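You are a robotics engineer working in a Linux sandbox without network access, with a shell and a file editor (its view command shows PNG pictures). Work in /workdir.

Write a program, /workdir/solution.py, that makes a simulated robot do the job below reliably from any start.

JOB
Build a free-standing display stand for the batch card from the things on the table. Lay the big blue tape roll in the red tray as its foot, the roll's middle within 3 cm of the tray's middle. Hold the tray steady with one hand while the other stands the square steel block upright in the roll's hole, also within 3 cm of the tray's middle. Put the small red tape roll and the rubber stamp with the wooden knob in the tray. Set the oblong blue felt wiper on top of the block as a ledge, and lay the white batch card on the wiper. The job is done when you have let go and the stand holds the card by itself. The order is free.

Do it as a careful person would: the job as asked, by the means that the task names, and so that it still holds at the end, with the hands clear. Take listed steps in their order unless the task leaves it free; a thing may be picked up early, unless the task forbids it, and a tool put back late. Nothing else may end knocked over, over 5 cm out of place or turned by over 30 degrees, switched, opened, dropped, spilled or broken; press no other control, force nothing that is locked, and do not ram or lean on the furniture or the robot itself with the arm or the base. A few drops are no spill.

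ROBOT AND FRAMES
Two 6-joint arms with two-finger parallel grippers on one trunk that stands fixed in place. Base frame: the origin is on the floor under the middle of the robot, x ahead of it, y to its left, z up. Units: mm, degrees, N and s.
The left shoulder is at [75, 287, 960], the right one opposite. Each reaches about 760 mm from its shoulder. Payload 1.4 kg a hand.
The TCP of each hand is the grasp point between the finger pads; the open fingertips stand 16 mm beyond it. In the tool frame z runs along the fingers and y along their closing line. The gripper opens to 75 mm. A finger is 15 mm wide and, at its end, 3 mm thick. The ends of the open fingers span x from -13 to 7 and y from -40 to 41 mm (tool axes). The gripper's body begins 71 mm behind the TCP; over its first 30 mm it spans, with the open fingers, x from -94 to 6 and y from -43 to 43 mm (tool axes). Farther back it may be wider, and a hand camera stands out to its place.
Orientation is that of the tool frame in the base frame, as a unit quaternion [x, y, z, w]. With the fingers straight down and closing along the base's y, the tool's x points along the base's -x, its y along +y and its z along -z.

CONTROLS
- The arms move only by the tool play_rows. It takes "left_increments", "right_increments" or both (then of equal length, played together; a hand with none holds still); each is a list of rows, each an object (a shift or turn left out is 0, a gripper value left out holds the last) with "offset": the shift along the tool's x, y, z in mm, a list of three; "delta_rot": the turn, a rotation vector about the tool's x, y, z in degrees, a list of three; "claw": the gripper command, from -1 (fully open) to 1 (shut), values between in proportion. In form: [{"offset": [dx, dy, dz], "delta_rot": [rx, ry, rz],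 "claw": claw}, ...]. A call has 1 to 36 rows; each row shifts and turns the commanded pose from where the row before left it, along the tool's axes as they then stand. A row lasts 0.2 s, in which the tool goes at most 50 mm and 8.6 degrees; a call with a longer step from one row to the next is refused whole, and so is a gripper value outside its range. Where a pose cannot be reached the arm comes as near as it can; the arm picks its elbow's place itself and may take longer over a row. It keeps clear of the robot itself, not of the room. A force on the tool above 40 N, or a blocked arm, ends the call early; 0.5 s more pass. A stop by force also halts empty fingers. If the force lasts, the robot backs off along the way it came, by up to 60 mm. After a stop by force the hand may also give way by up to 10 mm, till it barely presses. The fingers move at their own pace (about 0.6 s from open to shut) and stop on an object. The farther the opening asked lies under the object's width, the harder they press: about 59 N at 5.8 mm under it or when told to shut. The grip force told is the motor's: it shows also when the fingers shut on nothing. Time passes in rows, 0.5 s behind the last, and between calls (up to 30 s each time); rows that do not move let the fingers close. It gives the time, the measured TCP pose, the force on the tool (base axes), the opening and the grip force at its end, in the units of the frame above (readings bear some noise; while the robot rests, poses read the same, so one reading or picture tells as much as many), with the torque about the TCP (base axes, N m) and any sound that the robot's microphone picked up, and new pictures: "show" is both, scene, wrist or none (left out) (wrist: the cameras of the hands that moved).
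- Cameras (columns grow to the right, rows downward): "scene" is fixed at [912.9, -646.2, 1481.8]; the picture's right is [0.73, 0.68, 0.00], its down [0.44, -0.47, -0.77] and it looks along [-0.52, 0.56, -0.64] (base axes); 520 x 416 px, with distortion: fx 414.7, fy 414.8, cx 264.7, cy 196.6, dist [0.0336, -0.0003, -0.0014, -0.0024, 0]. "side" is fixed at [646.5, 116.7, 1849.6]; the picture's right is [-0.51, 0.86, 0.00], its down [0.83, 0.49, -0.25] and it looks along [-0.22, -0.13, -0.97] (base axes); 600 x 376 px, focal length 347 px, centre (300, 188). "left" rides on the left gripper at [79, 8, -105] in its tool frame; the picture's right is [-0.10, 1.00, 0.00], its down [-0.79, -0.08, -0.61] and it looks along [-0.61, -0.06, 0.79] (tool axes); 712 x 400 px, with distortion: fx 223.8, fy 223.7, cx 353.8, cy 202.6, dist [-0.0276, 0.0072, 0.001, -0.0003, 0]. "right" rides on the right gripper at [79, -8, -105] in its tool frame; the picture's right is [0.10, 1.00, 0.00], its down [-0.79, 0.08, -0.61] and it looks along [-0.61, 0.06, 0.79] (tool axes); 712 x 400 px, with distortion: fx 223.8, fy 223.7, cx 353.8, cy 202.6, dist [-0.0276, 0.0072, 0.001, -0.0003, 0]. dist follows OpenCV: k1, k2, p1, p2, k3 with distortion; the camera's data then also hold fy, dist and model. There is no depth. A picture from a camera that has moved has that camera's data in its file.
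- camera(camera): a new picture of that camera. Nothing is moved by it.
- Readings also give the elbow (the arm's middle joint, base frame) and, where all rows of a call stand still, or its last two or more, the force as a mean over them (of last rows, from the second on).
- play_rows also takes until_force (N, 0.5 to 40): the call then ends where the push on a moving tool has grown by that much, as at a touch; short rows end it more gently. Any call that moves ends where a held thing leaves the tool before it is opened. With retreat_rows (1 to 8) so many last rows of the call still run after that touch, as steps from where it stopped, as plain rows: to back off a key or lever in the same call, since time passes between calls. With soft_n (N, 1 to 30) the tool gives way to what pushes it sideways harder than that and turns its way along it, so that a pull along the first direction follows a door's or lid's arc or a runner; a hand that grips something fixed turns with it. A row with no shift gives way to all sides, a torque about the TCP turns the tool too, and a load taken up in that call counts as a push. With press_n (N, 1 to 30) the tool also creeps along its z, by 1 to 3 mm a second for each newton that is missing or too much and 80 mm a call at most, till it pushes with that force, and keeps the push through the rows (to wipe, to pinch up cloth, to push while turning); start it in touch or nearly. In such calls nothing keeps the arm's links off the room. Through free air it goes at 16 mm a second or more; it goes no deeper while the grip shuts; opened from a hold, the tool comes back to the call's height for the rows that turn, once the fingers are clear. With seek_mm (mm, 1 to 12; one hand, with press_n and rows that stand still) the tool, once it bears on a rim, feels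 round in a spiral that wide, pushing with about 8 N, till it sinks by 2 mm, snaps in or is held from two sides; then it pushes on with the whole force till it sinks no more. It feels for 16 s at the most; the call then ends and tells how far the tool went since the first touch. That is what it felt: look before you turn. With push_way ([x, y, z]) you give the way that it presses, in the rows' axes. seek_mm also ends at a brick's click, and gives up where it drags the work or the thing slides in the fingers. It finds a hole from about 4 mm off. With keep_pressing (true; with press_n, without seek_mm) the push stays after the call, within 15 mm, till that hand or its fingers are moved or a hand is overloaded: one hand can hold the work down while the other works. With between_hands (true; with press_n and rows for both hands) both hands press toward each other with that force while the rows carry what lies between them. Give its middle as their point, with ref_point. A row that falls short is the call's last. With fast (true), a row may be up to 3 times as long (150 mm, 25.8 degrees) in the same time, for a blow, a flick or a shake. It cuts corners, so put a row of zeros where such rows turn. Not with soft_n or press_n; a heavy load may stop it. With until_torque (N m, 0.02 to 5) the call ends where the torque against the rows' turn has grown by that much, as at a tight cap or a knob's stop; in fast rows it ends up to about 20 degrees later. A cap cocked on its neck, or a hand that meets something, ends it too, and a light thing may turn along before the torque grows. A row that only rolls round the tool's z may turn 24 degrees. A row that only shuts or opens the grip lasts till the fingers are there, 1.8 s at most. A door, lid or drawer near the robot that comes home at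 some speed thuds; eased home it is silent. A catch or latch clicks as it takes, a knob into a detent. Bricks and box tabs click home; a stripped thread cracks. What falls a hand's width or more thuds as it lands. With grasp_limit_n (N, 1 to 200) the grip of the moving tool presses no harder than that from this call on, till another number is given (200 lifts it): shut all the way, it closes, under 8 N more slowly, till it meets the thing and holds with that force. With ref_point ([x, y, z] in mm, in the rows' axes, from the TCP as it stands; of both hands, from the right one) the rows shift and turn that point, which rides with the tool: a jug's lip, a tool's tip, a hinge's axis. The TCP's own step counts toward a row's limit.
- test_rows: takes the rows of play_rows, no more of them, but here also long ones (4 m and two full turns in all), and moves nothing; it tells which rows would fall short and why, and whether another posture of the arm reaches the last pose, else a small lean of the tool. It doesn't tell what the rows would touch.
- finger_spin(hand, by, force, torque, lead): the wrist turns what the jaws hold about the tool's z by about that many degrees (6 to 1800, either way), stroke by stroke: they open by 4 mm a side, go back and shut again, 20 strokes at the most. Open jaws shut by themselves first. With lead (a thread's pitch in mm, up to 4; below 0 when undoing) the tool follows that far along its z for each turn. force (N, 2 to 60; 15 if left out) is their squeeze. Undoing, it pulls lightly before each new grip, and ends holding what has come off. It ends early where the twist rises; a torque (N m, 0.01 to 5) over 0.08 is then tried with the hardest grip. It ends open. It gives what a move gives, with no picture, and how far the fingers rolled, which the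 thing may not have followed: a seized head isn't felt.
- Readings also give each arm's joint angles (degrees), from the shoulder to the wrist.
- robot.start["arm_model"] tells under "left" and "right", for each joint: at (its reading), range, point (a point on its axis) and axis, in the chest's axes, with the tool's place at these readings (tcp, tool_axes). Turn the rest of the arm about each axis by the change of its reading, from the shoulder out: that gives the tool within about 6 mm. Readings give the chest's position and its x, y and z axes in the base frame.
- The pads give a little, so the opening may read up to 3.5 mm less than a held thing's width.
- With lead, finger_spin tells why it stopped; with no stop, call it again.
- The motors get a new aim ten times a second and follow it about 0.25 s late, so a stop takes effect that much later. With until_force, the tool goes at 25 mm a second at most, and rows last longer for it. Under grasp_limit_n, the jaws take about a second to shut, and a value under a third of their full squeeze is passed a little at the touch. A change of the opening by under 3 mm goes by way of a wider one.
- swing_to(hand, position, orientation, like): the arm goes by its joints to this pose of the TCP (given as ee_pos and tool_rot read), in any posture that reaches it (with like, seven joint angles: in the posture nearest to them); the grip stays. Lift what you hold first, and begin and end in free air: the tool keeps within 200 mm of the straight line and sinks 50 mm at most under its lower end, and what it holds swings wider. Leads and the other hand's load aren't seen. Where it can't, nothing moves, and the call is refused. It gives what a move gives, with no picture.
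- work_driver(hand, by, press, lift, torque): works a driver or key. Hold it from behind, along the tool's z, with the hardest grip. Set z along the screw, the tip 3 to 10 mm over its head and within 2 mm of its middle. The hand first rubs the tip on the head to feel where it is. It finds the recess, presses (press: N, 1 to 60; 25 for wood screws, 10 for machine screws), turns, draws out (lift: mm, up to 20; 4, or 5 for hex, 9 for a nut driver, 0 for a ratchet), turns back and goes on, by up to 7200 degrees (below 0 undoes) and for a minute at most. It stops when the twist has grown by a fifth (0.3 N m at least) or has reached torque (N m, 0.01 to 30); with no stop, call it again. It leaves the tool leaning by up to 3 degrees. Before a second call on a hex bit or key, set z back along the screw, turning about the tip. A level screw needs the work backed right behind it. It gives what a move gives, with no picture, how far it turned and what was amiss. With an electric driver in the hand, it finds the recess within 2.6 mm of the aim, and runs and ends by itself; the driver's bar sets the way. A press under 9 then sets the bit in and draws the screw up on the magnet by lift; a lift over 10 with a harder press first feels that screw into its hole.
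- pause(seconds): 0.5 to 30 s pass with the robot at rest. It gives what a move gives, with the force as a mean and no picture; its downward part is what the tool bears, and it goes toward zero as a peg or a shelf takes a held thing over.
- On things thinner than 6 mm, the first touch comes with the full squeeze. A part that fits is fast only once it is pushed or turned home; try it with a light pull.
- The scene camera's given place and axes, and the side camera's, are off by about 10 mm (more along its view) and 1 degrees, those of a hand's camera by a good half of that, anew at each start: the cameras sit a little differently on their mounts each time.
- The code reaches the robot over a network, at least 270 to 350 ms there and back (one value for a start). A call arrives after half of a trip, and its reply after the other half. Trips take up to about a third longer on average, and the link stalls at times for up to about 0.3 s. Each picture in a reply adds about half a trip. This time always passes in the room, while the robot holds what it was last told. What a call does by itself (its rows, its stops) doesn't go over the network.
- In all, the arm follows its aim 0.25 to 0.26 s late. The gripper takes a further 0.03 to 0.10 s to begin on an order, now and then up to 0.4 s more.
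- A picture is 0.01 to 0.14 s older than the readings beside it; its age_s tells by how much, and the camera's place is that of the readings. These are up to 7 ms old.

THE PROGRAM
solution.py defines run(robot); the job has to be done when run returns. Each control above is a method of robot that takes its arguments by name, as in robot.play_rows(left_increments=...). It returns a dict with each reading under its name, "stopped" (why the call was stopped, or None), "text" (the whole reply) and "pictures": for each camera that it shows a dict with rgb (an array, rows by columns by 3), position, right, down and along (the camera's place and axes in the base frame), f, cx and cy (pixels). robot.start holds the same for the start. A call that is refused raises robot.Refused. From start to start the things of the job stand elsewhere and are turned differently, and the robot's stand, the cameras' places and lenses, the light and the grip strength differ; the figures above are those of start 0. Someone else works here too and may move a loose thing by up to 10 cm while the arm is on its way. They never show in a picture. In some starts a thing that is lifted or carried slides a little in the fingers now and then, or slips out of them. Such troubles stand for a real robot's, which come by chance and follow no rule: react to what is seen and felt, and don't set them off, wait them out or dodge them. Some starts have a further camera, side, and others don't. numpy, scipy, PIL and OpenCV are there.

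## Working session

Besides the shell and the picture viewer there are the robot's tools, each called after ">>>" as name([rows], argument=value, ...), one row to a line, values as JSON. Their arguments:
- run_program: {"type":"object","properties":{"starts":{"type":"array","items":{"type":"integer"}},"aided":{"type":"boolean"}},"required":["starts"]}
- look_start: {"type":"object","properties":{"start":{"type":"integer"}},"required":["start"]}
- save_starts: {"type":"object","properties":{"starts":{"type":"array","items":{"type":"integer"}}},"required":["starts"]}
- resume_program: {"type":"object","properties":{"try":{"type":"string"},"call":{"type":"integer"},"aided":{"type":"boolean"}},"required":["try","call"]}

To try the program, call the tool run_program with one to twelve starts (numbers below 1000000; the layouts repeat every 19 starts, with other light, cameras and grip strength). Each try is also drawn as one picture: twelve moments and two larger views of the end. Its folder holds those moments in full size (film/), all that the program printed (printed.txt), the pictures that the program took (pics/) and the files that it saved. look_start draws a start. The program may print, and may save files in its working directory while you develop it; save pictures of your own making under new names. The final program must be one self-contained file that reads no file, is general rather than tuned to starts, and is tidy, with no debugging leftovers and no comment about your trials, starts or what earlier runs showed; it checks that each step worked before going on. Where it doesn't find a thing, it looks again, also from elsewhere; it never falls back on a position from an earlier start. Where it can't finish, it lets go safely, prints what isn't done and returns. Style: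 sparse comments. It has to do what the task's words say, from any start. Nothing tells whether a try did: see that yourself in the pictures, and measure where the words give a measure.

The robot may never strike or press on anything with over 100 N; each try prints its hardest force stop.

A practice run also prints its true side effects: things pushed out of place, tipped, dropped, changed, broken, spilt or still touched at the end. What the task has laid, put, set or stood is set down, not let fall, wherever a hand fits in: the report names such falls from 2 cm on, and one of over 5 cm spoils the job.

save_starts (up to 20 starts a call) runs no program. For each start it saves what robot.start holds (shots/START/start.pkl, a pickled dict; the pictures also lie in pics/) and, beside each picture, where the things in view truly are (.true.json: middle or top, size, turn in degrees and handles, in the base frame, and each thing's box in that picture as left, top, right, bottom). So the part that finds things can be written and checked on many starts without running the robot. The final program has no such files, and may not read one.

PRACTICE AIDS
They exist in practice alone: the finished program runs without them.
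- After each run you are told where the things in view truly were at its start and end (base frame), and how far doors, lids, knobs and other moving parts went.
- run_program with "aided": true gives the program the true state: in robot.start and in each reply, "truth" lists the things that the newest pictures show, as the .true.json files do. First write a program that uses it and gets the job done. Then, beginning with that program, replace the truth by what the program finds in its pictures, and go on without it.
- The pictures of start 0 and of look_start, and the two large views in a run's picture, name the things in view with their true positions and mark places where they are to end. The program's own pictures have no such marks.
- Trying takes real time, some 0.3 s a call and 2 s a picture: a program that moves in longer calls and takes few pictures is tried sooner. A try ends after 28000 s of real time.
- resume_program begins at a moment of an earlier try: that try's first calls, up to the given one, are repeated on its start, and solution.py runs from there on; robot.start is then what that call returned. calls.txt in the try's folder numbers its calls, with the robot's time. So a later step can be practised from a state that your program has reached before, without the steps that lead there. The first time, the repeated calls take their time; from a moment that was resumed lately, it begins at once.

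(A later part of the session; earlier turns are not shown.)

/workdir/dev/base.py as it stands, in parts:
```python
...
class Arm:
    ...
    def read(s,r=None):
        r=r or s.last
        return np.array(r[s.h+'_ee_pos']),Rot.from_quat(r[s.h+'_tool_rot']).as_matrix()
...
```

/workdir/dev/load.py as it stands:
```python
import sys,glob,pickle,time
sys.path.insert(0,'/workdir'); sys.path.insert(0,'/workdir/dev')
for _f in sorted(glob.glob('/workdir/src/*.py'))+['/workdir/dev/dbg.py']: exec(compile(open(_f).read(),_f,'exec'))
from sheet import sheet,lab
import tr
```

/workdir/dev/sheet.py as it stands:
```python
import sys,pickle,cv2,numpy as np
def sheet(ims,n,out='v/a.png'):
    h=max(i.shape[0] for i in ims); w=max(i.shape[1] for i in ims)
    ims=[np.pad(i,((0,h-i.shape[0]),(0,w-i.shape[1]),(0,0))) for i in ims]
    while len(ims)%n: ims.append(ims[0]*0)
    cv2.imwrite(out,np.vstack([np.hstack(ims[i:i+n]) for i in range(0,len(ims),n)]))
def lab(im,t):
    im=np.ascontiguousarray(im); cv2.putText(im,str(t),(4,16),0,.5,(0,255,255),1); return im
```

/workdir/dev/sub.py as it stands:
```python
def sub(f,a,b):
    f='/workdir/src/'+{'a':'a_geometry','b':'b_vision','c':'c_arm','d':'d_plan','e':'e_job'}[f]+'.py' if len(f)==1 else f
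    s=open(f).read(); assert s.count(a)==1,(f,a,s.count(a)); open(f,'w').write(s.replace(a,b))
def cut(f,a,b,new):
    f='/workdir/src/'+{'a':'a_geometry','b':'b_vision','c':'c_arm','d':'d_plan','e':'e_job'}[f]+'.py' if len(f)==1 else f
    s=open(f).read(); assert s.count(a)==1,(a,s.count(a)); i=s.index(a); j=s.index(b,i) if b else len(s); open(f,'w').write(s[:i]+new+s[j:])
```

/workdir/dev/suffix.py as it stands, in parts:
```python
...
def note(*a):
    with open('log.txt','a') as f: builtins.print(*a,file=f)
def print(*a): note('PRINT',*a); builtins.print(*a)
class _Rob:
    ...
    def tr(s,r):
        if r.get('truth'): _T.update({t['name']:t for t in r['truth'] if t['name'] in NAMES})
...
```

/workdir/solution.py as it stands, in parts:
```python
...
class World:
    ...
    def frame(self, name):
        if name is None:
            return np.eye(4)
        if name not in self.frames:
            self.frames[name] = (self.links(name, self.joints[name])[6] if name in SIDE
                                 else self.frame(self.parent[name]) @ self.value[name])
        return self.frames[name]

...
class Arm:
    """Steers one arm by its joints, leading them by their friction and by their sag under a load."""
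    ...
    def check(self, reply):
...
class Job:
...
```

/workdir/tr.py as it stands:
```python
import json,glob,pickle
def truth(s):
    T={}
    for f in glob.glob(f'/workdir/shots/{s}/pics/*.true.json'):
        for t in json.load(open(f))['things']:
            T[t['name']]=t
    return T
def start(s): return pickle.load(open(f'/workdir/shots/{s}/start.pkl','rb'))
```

```bash
cd /workdir && cat > dev/drop.py <<'E'


# ---- development only: open the hand on the way, to practise the recovery
_DROPS=['block']*6+['stamp']*3+['wiper','wiper','blue roll','blue roll','red roll']
class _Dropper:
    def __init__(s,r):
        s.r=r; s.start=r.start; s.Refused=r.Refused
        s.rng=np.random.default_rng(int(abs(sum(r.start['pictures']['scene']['position']))*10)+_SEED)
        s.thing=s.rng.choice(_DROPS); s.share=s.rng.uniform(0.1,1); s.done=False; s.armed=False
        note('DROP planned',s.thing,s.share)
    def __getattr__(s,k): return getattr(s.r,k)
_follow=Arm.follow; _travel=Job.travel
def _tr(J,hand,tool,gap=None):
    D=J.robot.r; D.armed=not D.done and J.arms[hand].held==D.thing
    return _travel(J,hand,tool,gap)
def _fo(a,path,**kw):
    D=a.robot.r
    if not D.armed: return _follow(a,path,**kw)
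    D.armed=False; D.done=True
    _follow(a,path[:max(1,int(len(path)*D.share))],**kw)
    print('DROP',a.held,a.world.frame(a.held)[:3,3].round())
    a.robot.play_rows(**{a.hand+'_increments':[{'claw':-1},{},{},{}]})
    a.check(dict(a.robot.play_rows(**{a.hand+'_increments':[{'claw':1},{},{}]}),stopped='let fall on purpose'))
Arm.follow=_fo; Job.travel=_tr
_run=run
def run(robot): _run(_Dropper(robot))
E
cat > build.sh <<'E'
#!/bin/bash
cd /workdir
if [ "$1" = final ]; then cat src/*.py > solution.py; else cat src/*.py dev/dbg.py dev/suffix.py > solution.py; fi
if [ "$1" = drop ]; then cat dev/drop.py >> solution.py; echo "_SEED=${2:-0}" >> solution.py; [ -n "$3" ] && echo "_DROPS=$3" >> solution.py; fi
python -c "import solution"
E
./build.sh drop 0 && python - <<'E'
exec(open('/workdir/dev/load.py').read())
D=['block']*6+['stamp']*3+['wiper','wiper','blue roll','blue roll','red roll']
for s in range(19,38):
    r=np.random.default_rng(int(abs(sum(tr.start(s)['pictures']['scene']['position']))*10)); print(s,r.choice(D),round(r.uniform(.1,1),2),'side' in tr.start(s)['pictures'],end=' | ')
E
grep -c " si:" runs/013_start*/log.txt | tr '\n' ' '
```

```text
19 block 0.31 True | 20 stamp 0.26 True | 21 block 0.12 True | 22 block 0.4 True | 23 wiper 0.94 True | 24 block 0.78 True | 25 wiper 0.73 True | 26 blue roll 0.88 True | 27 stamp 0.6 True | 28 wiper 0.81 True | 29 block 0.81 True | 30 wiper 0.18 True | 31 wiper 0.89 True | 32 block 0.91 True | 33 block 0.66 True | 34 block 0.98 True | 35 blue roll 0.72 True | 36 block 0.73 True | 37 block 0.99 True | runs/013_start10/log.txt:15 runs/013_start11/log.txt:5 runs/013_start13/log.txt:8 runs/013_start14/log.txt:8 runs/013_start15/log.txt:9 runs/013_start16/log.txt:9 runs/013_start17/log.txt:10 runs/013_start18/log.txt:9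 runs/013_start4/log.txt:10 runs/013_start6/log.txt:8 runs/013_start7/log.txt:8 runs/013_start8/log.txt:8 
```

```bash
cd /workdir && python - <<'E'
exec(open('/workdir/dev/sub.py').read())
sub('/workdir/dev/drop.py',"s.r=r; s.start=r.start;","s.r=r; s.start=dict(r.start,pictures={c:p for c,p in r.start['pictures'].items() if c!='side'});")
E
./build.sh drop 0
```

```text
(no output)
```

>>> run_program(starts=[19,20,22,24,25,27,29,30,31,33,34,35], aided=true)

```text
start 19: the program ran to its end; ended at 551 s after 202 calls; force stops 0; side effects: end block tipped; reject tray was pushed out of place; end block was dropped, not set down; height gauge block was let fall 8 cm into its place; picture: runs/014_start19/film.png
truly, at the start (base frame, mm): masking tape middle [611.0, -241.0, 792.0], turned -179.0 degrees; reject tray middle [560.0, 13.0, 805.0], turned -82.0 degrees; height gauge block middle [588.0, 223.0, 825.0], turned 178.0 degrees; insulating tape middle [644.0, 359.0, 789.0], turned -70.0 degrees; rubber stamp middle [483.0, -458.0, 819.0], turned -151.0 degrees; felt wiper middle [423.0, -301.0, 801.0], turned -92.0 degrees; batch card middle [460.0, 290.0, 811.0], turned -90.0 degrees; thermal paste tub middle [460.0, 290.0, 795.0], turned -90.0 degrees; main switch middle [475.0, -707.0, 852.0], turned to 0.0 degrees (shut -90.0, open 0.0); feed start button middle [450.0, -780.0, 847.0], slid to -0.0 (shut 0.0, open 5.0); feed stop button middle [450.0, -840.0, 847.0], slid to -0.0 (shut 0.0, open 5.0)
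truly, at the end (base frame, mm): masking tape middle [568.0, -61.0, 796.0], turned 179.0 degrees; reject tray middle [565.0, -63.0, 805.0], turned -91.0 degrees; height gauge block middle [612.0, 144.0, 823.0], turned 179.0 degrees; insulating tape middle [644.0, 359.0, 789.0], turned -70.0 degrees; rubber stamp middle [483.0, -458.0, 819.0], turned -151.0 degrees; felt wiper middle [423.0, -301.0, 801.0], turned -92.0 degrees; batch card middle [460.0, 290.0, 811.0], turned -90.0 degrees; thermal paste tub middle [460.0, 290.0, 795.0], turned -90.0 degrees; main switch middle [475.0, -707.0, 852.0], turned to 0.0 degrees (shut -90.0, open 0.0)
truly, parts that move: main switch turns from -90 (shut) to 0 (open) degrees: 0 at the start, 0 to 0 on the way, 0 at the end; feed start button slides from 0 (shut) to 5 (open) mm: -0 at the start, -0 to -0 on the way, -0 at the end; feed stop button slides from 0 (shut) to 5 (open) mm: -0 at the start, -0 to -0 on the way, -0 at the end; pusher back button slides from 0 (shut) to 5 (open) mm: -0 at the start, -0 to -0 on the way, -0 at the end; stack press button slides from 0 (shut) to 5 (open) mm: -0 at the start, -0 to -0 on the way, -0 at the end; cell call button slides from 0 (shut) to 5 (open) mm: -0 at the start, -0 to -0 on the way, -0 at the end; clamp switch turns from -45 (shut) to 45 (open) degrees: -45 at the start, -45 to -45 on the way, -45 at the end; feed speed switch turns from -45 (shut) to 45 (open) degrees: -45 at the start, -45 to -45 on the way, -45 at the end
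DROP block [579. 228. 866.]
Trouble: let fall on purpose
Trouble: the block is not seen where it was
Trouble: the block is not seen where it was
Trouble: the block is not seen where it was
Trouble: the fingers missed the block
Not done: block, red roll, stamp, wiper, card

start 20: the program ran to its end; ended at 617 s after 281 calls; force stops 1, the hardest at 40 N; side effects: rubber stamp was let fall 4 cm into its place; picture: runs/014_start20/film.png
truly, at the start (base frame, mm): masking tape middle [664.0, -271.0, 792.0], turned 107.0 degrees; reject tray middle [526.0, 3.0, 805.0], turned 84.0 degrees; height gauge block middle [645.0, 343.0, 825.0], turned 36.0 degrees; insulating tape middle [730.0, 404.0, 789.0], turned 55.0 degrees; rubber stamp middle [562.0, -434.0, 819.0], turned 45.0 degrees; felt wiper middle [505.0, -271.0, 801.0], turned -8.0 degrees; batch card middle [510.0, 290.0, 811.0], turned -90.0 degrees; thermal paste tub middle [510.0, 290.0, 795.0], turned -90.0 degrees; main switch middle [525.0, -707.0, 852.0], turned to 0.0 degrees (shut -90.0, open 0.0); feed start button middle [500.0, -780.0, 847.0], slid to -0.0 (shut 0.0, open 5.0)
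truly, at the end (base frame, mm): masking tape middle [529.0, 7.0, 796.0], turned 90.0 degrees; reject tray middle [527.0, 3.0, 805.0], turned 84.0 degrees; height gauge block middle [531.0, 5.0, 829.0], turned -31.0 degrees; insulating tape middle [507.0, -109.0, 793.0], turned 19.0 degrees; rubber stamp middle [521.0, -344.0, 796.0], turned 53.0 degrees; felt wiper middle [505.0, -269.0, 801.0], turned -8.0 degrees; batch card middle [510.0, 290.0, 811.0], turned -90.0 degrees; thermal paste tub middle [510.0, 290.0, 795.0], turned -90.0 degrees; main switch middle [525.0, -707.0, 852.0], turned to 0.0 degrees (shut -90.0, open 0.0)
truly, parts that move: main switch turns from -90 (shut) to 0 (open) degrees: 0 at the start, 0 to 0 on the way, 0 at the end; feed start button slides from 0 (shut) to 5 (open) mm: -0 at the start, -0 to -0 on the way, -0 at the end; pusher back button slides from 0 (shut) to 5 (open) mm: -0 at the start, -0 to -0 on the way, -0 at the end; stack press button slides from 0 (shut) to 5 (open) mm: -0 at the start, -0 to -0 on the way, -0 at the end; cell call button slides from 0 (shut) to 5 (open) mm: -0 at the start, -0 to -0 on the way, -0 at the end; clamp switch turns from -45 (shut) to 45 (open) degrees: -45 at the start, -45 to -45 on the way, -45 at the end; feed stop button slides from 0 (shut) to 5 (open) mm: -0 at the start, -0 to -0 on the way, -0 at the end; feed speed switch turns from -45 (shut) to 45 (open) degrees: -45 at the start, -45 to -45 on the way, -45 at the end
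Trouble: stopped (left hand): the held thing left the tool; the commanded pose is now the measured one
DROP stamp [ 580. -353.  832.]
Trouble: let fall on purpose
Trouble: stopped in row 5 (right hand): the force on the tool passed its limit at 40 N (the readings are from after the stop); the commanded pose is now the measured one
Trouble: the right hand does not get to its place
Trouble: the right hand does not get to its place
Not done: stamp, wiper, card

start 22: the program ran to its end; ended at 669 s after 249 calls; force stops 0; side effects: end block tipped; end block was dropped, not set down; height gauge block was let fall 9 cm into its place; picture: runs/014_start22/film.png
truly, at the start (base frame, mm): masking tape middle [555.0, -407.0, 792.0], turned -98.0 degrees; reject tray middle [465.0, -44.0, 805.0], turned 3.0 degrees; height gauge block middle [624.0, 128.0, 825.0], turned 178.0 degrees; insulating tape middle [540.0, 291.0, 789.0], turned -177.0 degrees; rubber stamp middle [527.0, -506.0, 819.0], turned -165.0 degrees; felt wiper middle [380.0, -351.0, 801.0], turned 56.0 degrees; batch card middle [410.0, 190.0, 811.0], turned -90.0 degrees; thermal paste tub middle [410.0, 190.0, 795.0], turned -90.0 degrees; busbar middle [525.0, 563.0, 787.0], turned -87.0 degrees; busbar middle [573.0, 563.0, 787.0], turned -91.0 degrees
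truly, at the end (base frame, mm): masking tape middle [464.0, -32.0, 796.0], turned -59.0 degrees; reject tray middle [473.0, -35.0, 805.0], turned 5.0 degrees; height gauge block middle [547.0, 193.0, 800.0], turned -162.0 degrees; insulating tape middle [540.0, 291.0, 789.0], turned -177.0 degrees; rubber stamp middle [527.0, -506.0, 819.0], turned -165.0 degrees; felt wiper middle [380.0, -351.0, 801.0], turned 56.0 degrees; batch card middle [410.0, 190.0, 811.0], turned -90.0 degrees; thermal paste tub middle [410.0, 190.0, 795.0], turned -90.0 degrees; mica board middle [415.0, 690.0, 781.0], turned -88.0 degrees; busbar middle [573.0, 563.0, 787.0], turned -91.0 degrees; busbar tray middle [550.0, 620.0, 790.0], turned -90.0 degrees; pusher back button middle [660.0, -430.0, 832.0], slid to -0.0 (shut 0.0, open 5.0); busbar middle [573.0, 619.0, 787.0], turned -94.0 degrees
truly, parts that move: pusher back button slides from 0 (shut) to 5 (open) mm: -0 at the start, -0 to -0 on the way, -0 at the end; stack press button slides from 0 (shut) to 5 (open) mm: -0 at the start, -0 to -0 on the way, -0 at the end; cell call button slides from 0 (shut) to 5 (open) mm: -0 at the start, -0 to -0 on the way, -0 at the end; clamp switch turns from -45 (shut) to 45 (open) degrees: -45 at the start, -45 to -45 on the way, -45 at the end; main switch turns from -90 (shut) to 0 (open) degrees: 0 at the start, 0 to 0 on the way, 0 at the end; middle cupboard right door turns from 0 (shut) to 110 (open) degrees: 0 at the start, 0 to 0 on the way, 0 at the end; middle cupboard left door turns from 0 (shut) to 110 (open) degrees: 0 at the start, 0 to 0 on the way, 0 at the end; stack pusher slides from 90 (shut) to -500 (open) mm: 0 at the start, 0 to 0 on the way, 0 at the end
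DROP block [569. 115. 847.]
Trouble: let fall on purpose
Trouble: the right hand does not get to its place
Trouble: the block is not seen where it was
Trouble: the right hand does not get to its place
Trouble: the block is not seen where it was
Not done: block, red roll, stamp, wiper, card

start 24: the program ran to its end; ended at 564 s after 239 calls; force stops 0; side effects: end block tipped; end block was dropped, not set down; picture: runs/014_start24/film.png
truly, at the start (base frame, mm): masking tape middle [611.0, -291.0, 792.0], turned 99.0 degrees; reject tray middle [616.0, -25.0, 805.0], turned 87.0 degrees; height gauge block middle [592.0, 218.0, 825.0], turned 18.0 degrees; insulating tape middle [530.0, 341.0, 789.0], turned -18.0 degrees; rubber stamp middle [540.0, -493.0, 819.0], turned -152.0 degrees; felt wiper middle [483.0, -320.0, 801.0], turned -78.0 degrees; batch card middle [460.0, 240.0, 811.0], turned -90.0 degrees; thermal paste tub middle [460.0, 240.0, 795.0], turned -90.0 degrees; main switch middle [475.0, -757.0, 852.0], turned to 0.0 degrees (shut -90.0, open 0.0); feed start button middle [450.0, -830.0, 847.0], slid to -0.0 (shut 0.0, open 5.0)
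truly, at the end (base frame, mm): masking tape middle [614.0, -128.0, 796.0], turned 116.0 degrees; reject tray middle [615.0, -33.0, 805.0], turned 88.0 degrees; height gauge block middle [619.0, -137.0, 821.0], turned 26.0 degrees; insulating tape middle [530.0, 341.0, 789.0], turned -18.0 degrees; rubber stamp middle [540.0, -493.0, 819.0], turned -152.0 degrees; felt wiper middle [483.0, -320.0, 801.0], turned -78.0 degrees; batch card middle [460.0, 240.0, 811.0], turned -90.0 degrees; thermal paste tub middle [460.0, 240.0, 795.0], turned -90.0 degrees; main switch middle [475.0, -757.0, 852.0], turned to 0.0 degrees (shut -90.0, open 0.0); busbar middle [575.0, 613.0, 787.0], turned -87.0 degrees
truly, parts that move: main switch turns from -90 (shut) to 0 (open) degrees: 0 at the start, 0 to 0 on the way, 0 at the end; feed start button slides from 0 (shut) to 5 (open) mm: -0 at the start, -0 to -0 on the way, -0 at the end; pusher back button slides from 0 (shut) to 5 (open) mm: -0 at the start, -0 to -0 on the way, -0 at the end; stack press button slides from 0 (shut) to 5 (open) mm: -0 at the start, -0 to -0 on the way, -0 at the end; cell call button slides from 0 (shut) to 5 (open) mm: -0 at the start, -0 to -0 on the way, -0 at the end; clamp switch turns from -45 (shut) to 45 (open) degrees: -45 at the start, -45 to -45 on the way, -45 at the end; feed speed switch turns from -45 (shut) to 45 (open) degrees: -45 at the start, -45 to -45 on the way, -45 at the end; feed stop button slides from 0 (shut) to 5 (open) mm: -0 at the start, -0 to -0 on the way, -0 at the end
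DROP block [622.  23. 838.]
Trouble: let fall on purpose
Trouble: the right hand does not get to its place
Trouble: the right hand does not get to its place
Trouble: the right hand does not get to its place
Trouble: the right hand does not get to its place
Not done: blue roll, block, red roll, stamp, wiper, card

start 25: the program ran to its end; ended at 603 s after 297 calls; force stops 0; side effects: wiper was dropped, not set down; picture: runs/014_start25/film.png
truly, at the start (base frame, mm): masking tape middle [558.0, -415.0, 792.0], turned -6.0 degrees; reject tray middle [475.0, -152.0, 805.0], turned 25.0 degrees; height gauge block middle [503.0, 50.0, 825.0], turned -147.0 degrees; insulating tape middle [519.0, 300.0, 789.0], turned 140.0 degrees; rubber stamp middle [439.0, -477.0, 819.0], turned -14.0 degrees; felt wiper middle [398.0, -371.0, 801.0], turned 160.0 degrees; batch card middle [410.0, 190.0, 811.0], turned -90.0 degrees; thermal paste tub middle [410.0, 190.0, 795.0], turned -90.0 degrees; main switch middle [425.0, -807.0, 852.0], turned to 0.0 degrees (shut -90.0, open 0.0); busbar middle [525.0, 563.0, 787.0], turned -87.0 degrees; busbar middle [573.0, 563.0, 787.0], turned -91.0 degrees
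truly, at the end (base frame, mm): masking tape middle [471.0, -136.0, 796.0], turned 31.0 degrees; reject tray middle [470.0, -142.0, 805.0], turned 24.0 degrees; height gauge block middle [474.0, -142.0, 829.0], turned -141.0 degrees; insulating tape middle [368.0, -148.0, 793.0], turned 83.0 degrees; rubber stamp middle [554.0, -76.0, 823.0], turned 24.0 degrees; felt wiper middle [482.0, -220.0, 817.0], turned -156.0 degrees; batch card middle [410.0, 190.0, 811.0], turned -90.0 degrees; thermal paste tub middle [410.0, 190.0, 795.0], turned -90.0 degrees; busbar middle [525.0, 563.0, 787.0], turned -87.0 degrees; mica board middle [415.0, 690.0, 781.0], turned -88.0 degrees; busbar middle [525.0, 619.0, 787.0], turned -93.0 degrees; busbar middle [573.0, 563.0, 787.0], turned -91.0 degrees; busbar tray middle [550.0, 620.0, 790.0], turned -90.0 degrees; pusher back button middle [660.0, -430.0, 832.0], slid to -0.0 (shut 0.0, open 5.0); stack press button middle [660.0, -485.0, 832.0], slid to -0.0 (shut 0.0, open 5.0); busbar middle [573.0, 619.0, 787.0], turned -94.0 degrees
truly, parts that move: main switch turns from -90 (shut) to 0 (open) degrees: 0 at the start, 0 to 0 on the way, 0 at the end; pusher back button slides from 0 (shut) to 5 (open) mm: -0 at the start, -0 to -0 on the way, -0 at the end; stack press button slides from 0 (shut) to 5 (open) mm: -0 at the start, -0 to -0 on the way, -0 at the end; cell call button slides from 0 (shut) to 5 (open) mm: -0 at the start, -0 to -0 on the way, -0 at the end; clamp switch turns from -45 (shut) to 45 (open) degrees: -45 at the start, -45 to -45 on the way, -45 at the end; middle cupboard right door turns from 0 (shut) to 110 (open) degrees: 0 at the start, 0 to 0 on the way, 0 at the end; stack pusher slides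 from 90 (shut) to -500 (open) mm: 0 at the start, 0 to 0 on the way, 0 at the end; middle cupboard left door turns from 0 (shut) to 110 (open) degrees: 0 at the start, 0 to 0 on the way, 0 at the end
DROP wiper [ 472. -194.  909.]
Trouble: let fall on purpose
Trouble: the right hand does not get to its place
Trouble: the right hand does not get to its place
Trouble: the fingers missed the wiper
Trouble: the fingers missed the wiper
Not done: wiper, card

start 27: the program ran to its end; ended at 669 s after 291 calls; force stops 0; side effects: none; picture: runs/014_start27/film.png
truly, at the start (base frame, mm): masking tape middle [586.0, -395.0, 792.0], turned 167.0 degrees; reject tray middle [542.0, -71.0, 805.0], turned 160.0 degrees; height gauge block middle [619.0, 189.0, 825.0], turned -39.0 degrees; insulating tape middle [561.0, 421.0, 789.0], turned -54.0 degrees; rubber stamp middle [421.0, -436.0, 819.0], turned -105.0 degrees; felt wiper middle [445.0, -299.0, 801.0], turned 13.0 degrees; batch card middle [460.0, 240.0, 811.0], turned -90.0 degrees; thermal paste tub middle [460.0, 240.0, 795.0], turned -90.0 degrees; main switch middle [475.0, -757.0, 852.0], turned to 0.0 degrees (shut -90.0, open 0.0); feed start button middle [450.0, -830.0, 847.0], slid to -0.0 (shut 0.0, open 5.0)
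truly, at the end (base frame, mm): masking tape middle [543.0, -71.0, 796.0], turned -157.0 degrees; reject tray middle [543.0, -71.0, 805.0], turned 160.0 degrees; height gauge block middle [547.0, -73.0, 829.0], turned -44.0 degrees; insulating tape middle [442.0, -35.0, 793.0], turned -115.0 degrees; rubber stamp middle [624.0, -138.0, 823.0], turned -70.0 degrees; felt wiper middle [547.0, -74.0, 896.0], turned 20.0 degrees; batch card middle [547.0, -74.0, 918.0], turned -105.0 degrees; thermal paste tub middle [460.0, 240.0, 795.0], turned -90.0 degrees; busbar middle [575.0, 613.0, 787.0], turned -87.0 degrees; main switch middle [475.0, -757.0, 852.0], turned to 0.0 degrees (shut -90.0, open 0.0)
truly, parts that move: main switch turns from -90 (shut) to 0 (open) degrees: 0 at the start, 0 to 0 on the way, 0 at the end; feed start button slides from 0 (shut) to 5 (open) mm: -0 at the start, -0 to -0 on the way, -0 at the end; pusher back button slides from 0 (shut) to 5 (open) mm: -0 at the start, -0 to -0 on the way, -0 at the end; stack press button slides from 0 (shut) to 5 (open) mm: -0 at the start, -0 to -0 on the way, -0 at the end; cell call button slides from 0 (shut) to 5 (open) mm: -0 at the start, -0 to -0 on the way, -0 at the end; clamp switch turns from -45 (shut) to 45 (open) degrees: -45 at the start, -45 to -45 on the way, -45 at the end; feed speed switch turns from -45 (shut) to 45 (open) degrees: -45 at the start, -45 to -45 on the way, -45 at the end; middle cupboard right door turns from 0 (shut) to 110 (open) degrees: 0 at the start, 0 to 0 on the way, 0 at the end
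Trouble: the right hand does not get to its place
DROP stamp [ 575. -253.  850.]
Trouble: let fall on purpose
Trouble: the stamp is not seen where it was
The stand holds the card.

start 29: the program ran to its end; ended at 384 s after 163 calls; force stops 5, the hardest at 40 N; side effects: end block tipped; end block was dropped, not set down; height gauge block was let fall 6 cm into its place; picture: runs/014_start29/film.png
truly, at the start (base frame, mm): masking tape middle [521.0, -396.0, 792.0], turned 91.0 degrees; reject tray middle [543.0, -87.0, 805.0], turned 104.0 degrees; height gauge block middle [506.0, 134.0, 825.0], turned -72.0 degrees; insulating tape middle [650.0, 302.0, 789.0], turned -68.0 degrees; rubber stamp middle [383.0, -571.0, 819.0], turned 125.0 degrees; felt wiper middle [379.0, -351.0, 801.0], turned 60.0 degrees; batch card middle [410.0, 190.0, 811.0], turned -90.0 degrees; thermal paste tub middle [410.0, 190.0, 795.0], turned -90.0 degrees; busbar middle [525.0, 563.0, 787.0], turned -87.0 degrees; main switch middle [425.0, -807.0, 852.0], turned to 0.0 degrees (shut -90.0, open 0.0); busbar middle [573.0, 563.0, 787.0], turned -91.0 degrees
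truly, at the end (base frame, mm): masking tape middle [495.0, -68.0, 796.0], turned 126.0 degrees; reject tray middle [541.0, -86.0, 805.0], turned 104.0 degrees; height gauge block middle [491.0, -78.0, 821.0], turned -113.0 degrees; insulating tape middle [650.0, 302.0, 789.0], turned -68.0 degrees; rubber stamp middle [383.0, -571.0, 819.0], turned 125.0 degrees; felt wiper middle [379.0, -351.0, 801.0], turned 60.0 degrees; batch card middle [410.0, 190.0, 811.0], turned -90.0 degrees; thermal paste tub middle [410.0, 190.0, 795.0], turned -90.0 degrees; busbar middle [525.0, 563.0, 787.0], turned -87.0 degrees; mica board middle [415.0, 690.0, 781.0], turned -88.0 degrees; busbar middle [525.0, 619.0, 787.0], turned -93.0 degrees; busbar middle [573.0, 563.0, 787.0], turned -91.0 degrees; busbar tray middle [550.0, 620.0, 790.0], turned -90.0 degrees; stack pusher middle [888.0, 151.0, 899.0], slid to 0.0 (shut 90.0, open -500.0); middle cupboard left door middle [370.0, 112.0, 429.0], turned to 0.0 degrees (shut 0.0, open 110.0); busbar middle [525.0, 675.0, 787.0], turned -94.0 degrees
truly, parts that move: main switch turns from -90 (shut) to 0 (open) degrees: 0 at the start, 0 to 0 on the way, 0 at the end; pusher back button slides from 0 (shut) to 5 (open) mm: -0 at the start, -0 to -0 on the way, -0 at the end; stack press button slides from 0 (shut) to 5 (open) mm: -0 at the start, -0 to -0 on the way, -0 at the end; cell call button slides from 0 (shut) to 5 (open) mm: -0 at the start, -0 to -0 on the way, -0 at the end; clamp switch turns from -45 (shut) to 45 (open) degrees: -45 at the start, -45 to -45 on the way, -45 at the end; middle cupboard right door turns from 0 (shut) to 110 (open) degrees: 0 at the start, 0 to 0 on the way, 0 at the end; stack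 pusher slides from 90 (shut) to -500 (open) mm: 0 at the start, 0 to 0 on the way, 0 at the end; middle cupboard left door turns from 0 (shut) to 110 (open) degrees: 0 at the start, 0 to 0 on the way, 0 at the end
DROP block [550. -62. 837.]
Trouble: let fall on purpose
Trouble: the right hand does not get to its place
Trouble: the right hand does not get to its place
Trouble: stopped in row 13 (right hand): the force on the tool passed its limit at 40 N (the readings are from after the stop); the commanded pose is now the measured one
Trouble: stopped in row 4 (right hand): the force on the tool passed its limit at 40 N (the readings are from after the stop); the commanded pose is now the measured one
Trouble: stopped in row 6 (right hand): the force on the tool passed its limit at 40 N (the readings are from after the stop); the commanded pose is now the measured one
Trouble: stopped in row 5 (right hand): the force on the tool passed its limit at 40 N (the readings are from after the stop); the commanded pose is now the measured one
Trouble: stopped in row 5 (right hand): the force on the tool passed its limit at 40 N (the readings are from after the stop); the commanded pose is now the measured one
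Not done: blue roll, block, red roll, stamp, wiper, card

start 30: the program ran to its end; ended at 628 s after 281 calls; force stops 0; side effects: none; picture: runs/014_start30/film.png
truly, at the start (base frame, mm): masking tape middle [591.0, -411.0, 792.0], turned -48.0 degrees; reject tray middle [520.0, 7.0, 805.0], turned -166.0 degrees; height gauge block middle [699.0, 186.0, 825.0], turned 41.0 degrees; insulating tape middle [609.0, 409.0, 789.0], turned 18.0 degrees; rubber stamp middle [446.0, -426.0, 819.0], turned 61.0 degrees; felt wiper middle [489.0, -213.0, 801.0], turned -94.0 degrees; batch card middle [460.0, 240.0, 811.0], turned -90.0 degrees; thermal paste tub middle [460.0, 240.0, 795.0], turned -90.0 degrees; main switch middle [475.0, -757.0, 852.0], turned to 0.0 degrees (shut -90.0, open 0.0); feed start button middle [450.0, -830.0, 847.0], slid to -0.0 (shut 0.0, open 5.0)
truly, at the end (base frame, mm): masking tape middle [524.0, 8.0, 796.0], turned 4.0 degrees; reject tray middle [521.0, 7.0, 805.0], turned -166.0 degrees; height gauge block middle [523.0, 10.0, 829.0], turned -65.0 degrees; insulating tape middle [422.0, 6.0, 793.0], turned -29.0 degrees; rubber stamp middle [430.0, -66.0, 823.0], turned 133.0 degrees; felt wiper middle [526.0, 10.0, 896.0], turned -152.0 degrees; batch card middle [525.0, 10.0, 918.0], turned -98.0 degrees; thermal paste tub middle [460.0, 240.0, 795.0], turned -90.0 degrees; busbar middle [575.0, 613.0, 787.0], turned -87.0 degrees; main switch middle [475.0, -757.0, 852.0], turned to 0.0 degrees (shut -90.0, open 0.0)
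truly, parts that move: main switch turns from -90 (shut) to 0 (open) degrees: 0 at the start, 0 to 0 on the way, 0 at the end; feed start button slides from 0 (shut) to 5 (open) mm: -0 at the start, -0 to -0 on the way, -0 at the end; pusher back button slides from 0 (shut) to 5 (open) mm: -0 at the start, -0 to -0 on the way, -0 at the end; stack press button slides from 0 (shut) to 5 (open) mm: -0 at the start, -0 to -0 on the way, -0 at the end; cell call button slides from 0 (shut) to 5 (open) mm: -0 at the start, -0 to -0 on the way, -0 at the end; clamp switch turns from -45 (shut) to 45 (open) degrees: -45 at the start, -45 to -45 on the way, -45 at the end; feed speed switch turns from -45 (shut) to 45 (open) degrees: -45 at the start, -45 to -45 on the way, -45 at the end; middle cupboard right door turns from 0 (shut) to 110 (open) degrees: 0 at the start, 0 to 0 on the way, 0 at the end
Trouble: the blue roll has moved
Trouble: the stamp is not seen where it was
DROP wiper [ 480. -218.  832.]
Trouble: let fall on purpose
The stand holds the card.

start 31: the program ran to its end; ended at 872 s after 378 calls; force stops 1, the hardest at 40 N; side effects: none; picture: runs/014_start31/film.png
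truly, at the start (base frame, mm): masking tape middle [673.0, -347.0, 792.0], turned -9.0 degrees; reject tray middle [589.0, -141.0, 805.0], turned -8.0 degrees; height gauge block middle [676.0, 105.0, 825.0], turned -99.0 degrees; insulating tape middle [715.0, 231.0, 789.0], turned 105.0 degrees; rubber stamp middle [469.0, -570.0, 819.0], turned -147.0 degrees; felt wiper middle [536.0, -342.0, 801.0], turned -103.0 degrees; batch card middle [510.0, 190.0, 811.0], turned -90.0 degrees; thermal paste tub middle [510.0, 190.0, 795.0], turned -90.0 degrees
truly, at the end (base frame, mm): masking tape middle [594.0, -140.0, 796.0], turned 19.0 degrees; reject tray middle [590.0, -140.0, 805.0], turned -8.0 degrees; height gauge block middle [594.0, -138.0, 829.0], turned -122.0 degrees; insulating tape middle [503.0, -101.0, 793.0], turned 116.0 degrees; rubber stamp middle [476.0, -174.0, 823.0], turned -87.0 degrees; felt wiper middle [585.0, -141.0, 896.0], turned -162.0 degrees; batch card middle [510.0, 190.0, 811.0], turned -90.0 degrees; thermal paste tub middle [510.0, 190.0, 795.0], turned -90.0 degrees
truly, parts that move: pusher back button slides from 0 (shut) to 5 (open) mm: -0 at the start, -0 to -0 on the way, -0 at the end; stack press button slides from 0 (shut) to 5 (open) mm: -0 at the start, -0 to -0 on the way, -0 at the end; cell call button slides from 0 (shut) to 5 (open) mm: -0 at the start, -0 to -0 on the way, -0 at the end; clamp switch turns from -45 (shut) to 45 (open) degrees: -45 at the start, -45 to -45 on the way, -45 at the end; main switch turns from -90 (shut) to 0 (open) degrees: 0 at the start, 0 to 0 on the way, 0 at the end; middle cupboard right door turns from 0 (shut) to 110 (open) degrees: 0 at the start, 0 to 0 on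 the way, 0 at the end; stack pusher slides from 90 (shut) to -500 (open) mm: 0 at the start, 0 to 0 on the way, 0 at the end; middle cupboard left door turns from 0 (shut) to 110 (open) degrees: 0 at the start, 0 to 0 on the way, 0 at the end
Trouble: the left hand does not get to its place
DROP wiper [ 590. -146.  937.]
Trouble: let fall on purpose
Trouble: the block has moved
Trouble: stopped in row 31 (right hand): the force on the tool passed its limit at 40 N (the readings are from after the stop) (hand on the other arm); the commanded pose is now the measured one
Trouble: the block has moved
Not done: block, wiper, card

start 33: the program ran to its end; ended at 708 s after 291 calls; force stops 0; side effects: end block tipped; end block was dropped, not set down; height gauge block was let fall 7 cm into its place; picture: runs/014_start33/film.png
truly, at the start (base frame, mm): masking tape middle [647.0, -306.0, 792.0], turned 26.0 degrees; reject tray middle [634.0, 12.0, 805.0], turned -100.0 degrees; height gauge block middle [632.0, 258.0, 825.0], turned 69.0 degrees; insulating tape middle [745.0, 415.0, 789.0], turned -93.0 degrees; rubber stamp middle [468.0, -465.0, 819.0], turned -173.0 degrees; felt wiper middle [496.0, -271.0, 801.0], turned 158.0 degrees; batch card middle [510.0, 290.0, 811.0], turned -90.0 degrees; thermal paste tub middle [510.0, 290.0, 795.0], turned -90.0 degrees; main switch middle [525.0, -707.0, 852.0], turned to 0.0 degrees (shut -90.0, open 0.0); feed start button middle [500.0, -780.0, 847.0], slid to -0.0 (shut 0.0, open 5.0)
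truly, at the end (base frame, mm): masking tape middle [636.0, 3.0, 796.0], turned 15.0 degrees; reject tray middle [635.0, 12.0, 805.0], turned -99.0 degrees; height gauge block middle [645.0, 113.0, 804.0], turned -90.0 degrees; insulating tape middle [745.0, 415.0, 789.0], turned -93.0 degrees; rubber stamp middle [468.0, -465.0, 819.0], turned -173.0 degrees; felt wiper middle [496.0, -271.0, 801.0], turned 158.0 degrees; batch card middle [510.0, 290.0, 811.0], turned -90.0 degrees; thermal paste tub middle [510.0, 290.0, 795.0], turned -90.0 degrees; main switch middle [525.0, -707.0, 852.0], turned to 0.0 degrees (shut -90.0, open 0.0)
truly, parts that move: main switch turns from -90 (shut) to 0 (open) degrees: 0 at the start, 0 to 0 on the way, 0 at the end; feed start button slides from 0 (shut) to 5 (open) mm: -0 at the start, -0 to -0 on the way, -0 at the end; pusher back button slides from 0 (shut) to 5 (open) mm: -0 at the start, -0 to -0 on the way, -0 at the end; stack press button slides from 0 (shut) to 5 (open) mm: -0 at the start, -0 to -0 on the way, -0 at the end; cell call button slides from 0 (shut) to 5 (open) mm: -0 at the start, -0 to -0 on the way, -0 at the end; clamp switch turns from -45 (shut) to 45 (open) degrees: -45 at the start, -45 to -45 on the way, -45 at the end; feed stop button slides from 0 (shut) to 5 (open) mm: -0 at the start, -0 to -0 on the way, -0 at the end; feed speed switch turns from -45 (shut) to 45 (open) degrees: -45 at the start, -45 to -45 on the way, -45 at the end
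Trouble: the right hand does not get to its place
DROP block [651. 100. 847.]
Trouble: let fall on purpose
Trouble: the block is not seen where it was
Trouble: the block is not seen where it was
Trouble: the block is not seen where it was
Not done: block, red roll, stamp, wiper, card

start 34: the program ran to its end; ended at 584 s after 276 calls; force stops 0; side effects: none; picture: runs/014_start34/film.png
truly, at the start (base frame, mm): masking tape middle [547.0, -291.0, 792.0], turned -168.0 degrees; reject tray middle [505.0, -70.0, 805.0], turned -2.0 degrees; height gauge block middle [547.0, 230.0, 825.0], turned -19.0 degrees; insulating tape middle [467.0, 436.0, 789.0], turned 38.0 degrees; rubber stamp middle [512.0, -393.0, 819.0], turned 11.0 degrees; felt wiper middle [393.0, -278.0, 801.0], turned 143.0 degrees; batch card middle [410.0, 290.0, 811.0], turned -90.0 degrees; main switch middle [425.0, -707.0, 852.0], turned to 0.0 degrees (shut -90.0, open 0.0); thermal paste tub middle [410.0, 290.0, 795.0], turned -90.0 degrees; feed start button middle [400.0, -780.0, 847.0], slid to -0.0 (shut 0.0, open 5.0); feed stop button middle [400.0, -840.0, 847.0], slid to -0.0 (shut 0.0, open 5.0); feed speed switch middle [480.0, -820.0, 853.0], turned to -45.0 degrees (shut -45.0, open 45.0); clamp switch middle [660.0, -508.0, 838.0], turned to -45.0 degrees (shut -45.0, open 45.0); cell call button middle [660.0, -440.0, 832.0], slid to -0.0 (shut 0.0, open 5.0)
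truly, at the end (base frame, mm): masking tape middle [505.0, -72.0, 796.0], turned -147.0 degrees; reject tray middle [505.0, -71.0, 805.0], turned -1.0 degrees; height gauge block middle [506.0, -75.0, 829.0], turned -42.0 degrees; insulating tape middle [400.0, -45.0, 793.0], turned -16.0 degrees; rubber stamp middle [398.0, -120.0, 823.0], turned 40.0 degrees; felt wiper middle [507.0, -75.0, 896.0], turned -157.0 degrees; batch card middle [507.0, -76.0, 918.0], turned -98.0 degrees; thermal paste tub middle [410.0, 290.0, 795.0], turned -90.0 degrees; main switch middle [425.0, -707.0, 852.0], turned to 0.0 degrees (shut -90.0, open 0.0); stack press button middle [660.0, -385.0, 832.0], slid to -0.0 (shut 0.0, open 5.0); cell call button middle [660.0, -440.0, 832.0], slid to -0.0 (shut 0.0, open 5.0); busbar middle [525.0, 663.0, 787.0], turned -87.0 degrees; pusher back button middle [660.0, -330.0, 832.0], slid to -0.0 (shut 0.0, open 5.0); feed start button middle [400.0, -780.0, 847.0], slid to -0.0 (shut 0.0, open 5.0); clamp switch middle [660.0, -508.0, 838.0], turned to -45.0 degrees (shut -45.0, open 45.0)
truly, parts that move: main switch turns from -90 (shut) to 0 (open) degrees: 0 at the start, 0 to 0 on the way, 0 at the end; feed start button slides from 0 (shut) to 5 (open) mm: -0 at the start, -0 to -0 on the way, -0 at the end; feed stop button slides from 0 (shut) to 5 (open) mm: -0 at the start, -0 to -0 on the way, -0 at the end; feed speed switch turns from -45 (shut) to 45 (open) degrees: -45 at the start, -45 to -45 on the way, -45 at the end; clamp switch turns from -45 (shut) to 45 (open) degrees: -45 at the start, -45 to -45 on the way, -45 at the end; cell call button slides from 0 (shut) to 5 (open) mm: -0 at the start, -0 to -0 on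 the way, -0 at the end; stack pusher slides from 90 (shut) to -500 (open) mm: 0 at the start, 0 to 0 on the way, 0 at the end; pusher back button slides from 0 (shut) to 5 (open) mm: -0 at the start, -0 to -0 on the way, -0 at the end
Trouble: the blue roll is not seen where it was
DROP block [492. -71. 829.]
Trouble: let fall on purpose
The stand holds the card.

start 35: the program ran to its end; ended at 497 s after 236 calls; force stops 0; side effects: none; picture: runs/014_start35/film.png
truly, at the start (base frame, mm): masking tape middle [625.0, -349.0, 792.0], turned -125.0 degrees; reject tray middle [580.0, 76.0, 805.0], turned -4.0 degrees; height gauge block middle [669.0, 240.0, 825.0], turned 148.0 degrees; insulating tape middle [663.0, 386.0, 789.0], turned 93.0 degrees; rubber stamp middle [541.0, -472.0, 819.0], turned -137.0 degrees; felt wiper middle [493.0, -283.0, 801.0], turned 71.0 degrees; batch card middle [510.0, 290.0, 811.0], turned -90.0 degrees; thermal paste tub middle [510.0, 290.0, 795.0], turned -90.0 degrees; main switch middle [525.0, -707.0, 852.0], turned to 0.0 degrees (shut -90.0, open 0.0); feed start button middle [500.0, -780.0, 847.0], slid to -0.0 (shut 0.0, open 5.0)
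truly, at the end (base frame, mm): masking tape middle [585.0, 74.0, 796.0], turned -122.0 degrees; reject tray middle [583.0, 77.0, 805.0], turned -4.0 degrees; height gauge block middle [586.0, 71.0, 829.0], turned 150.0 degrees; insulating tape middle [486.0, 42.0, 793.0], turned 69.0 degrees; rubber stamp middle [481.0, 124.0, 823.0], turned -74.0 degrees; felt wiper middle [588.0, 75.0, 896.0], turned 35.0 degrees; batch card middle [590.0, 75.0, 918.0], turned -85.0 degrees; thermal paste tub middle [510.0, 290.0, 795.0], turned -90.0 degrees; main switch middle [525.0, -707.0, 852.0], turned to 0.0 degrees (shut -90.0, open 0.0)
truly, parts that move: main switch turns from -90 (shut) to 0 (open) degrees: 0 at the start, 0 to 0 on the way, 0 at the end; feed start button slides from 0 (shut) to 5 (open) mm: -0 at the start, -0 to -0 on the way, -0 at the end; pusher back button slides from 0 (shut) to 5 (open) mm: -0 at the start, -0 to -0 on the way, -0 at the end; stack press button slides from 0 (shut) to 5 (open) mm: -0 at the start, -0 to -0 on the way, -0 at the end; cell call button slides from 0 (shut) to 5 (open) mm: -0 at the start, -0 to -0 on the way, -0 at the end; clamp switch turns from -45 (shut) to 45 (open) degrees: -45 at the start, -45 to -45 on the way, -45 at the end; feed stop button slides from 0 (shut) to 5 (open) mm: -0 at the start, -0 to -0 on the way, -0 at the end; feed speed switch turns from -45 (shut) to 45 (open) degrees: -45 at the start, -45 to -45 on the way, -45 at the end
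DROP blue roll [576.  10. 858.]
Trouble: let fall on purpose
The stand holds the card.
```

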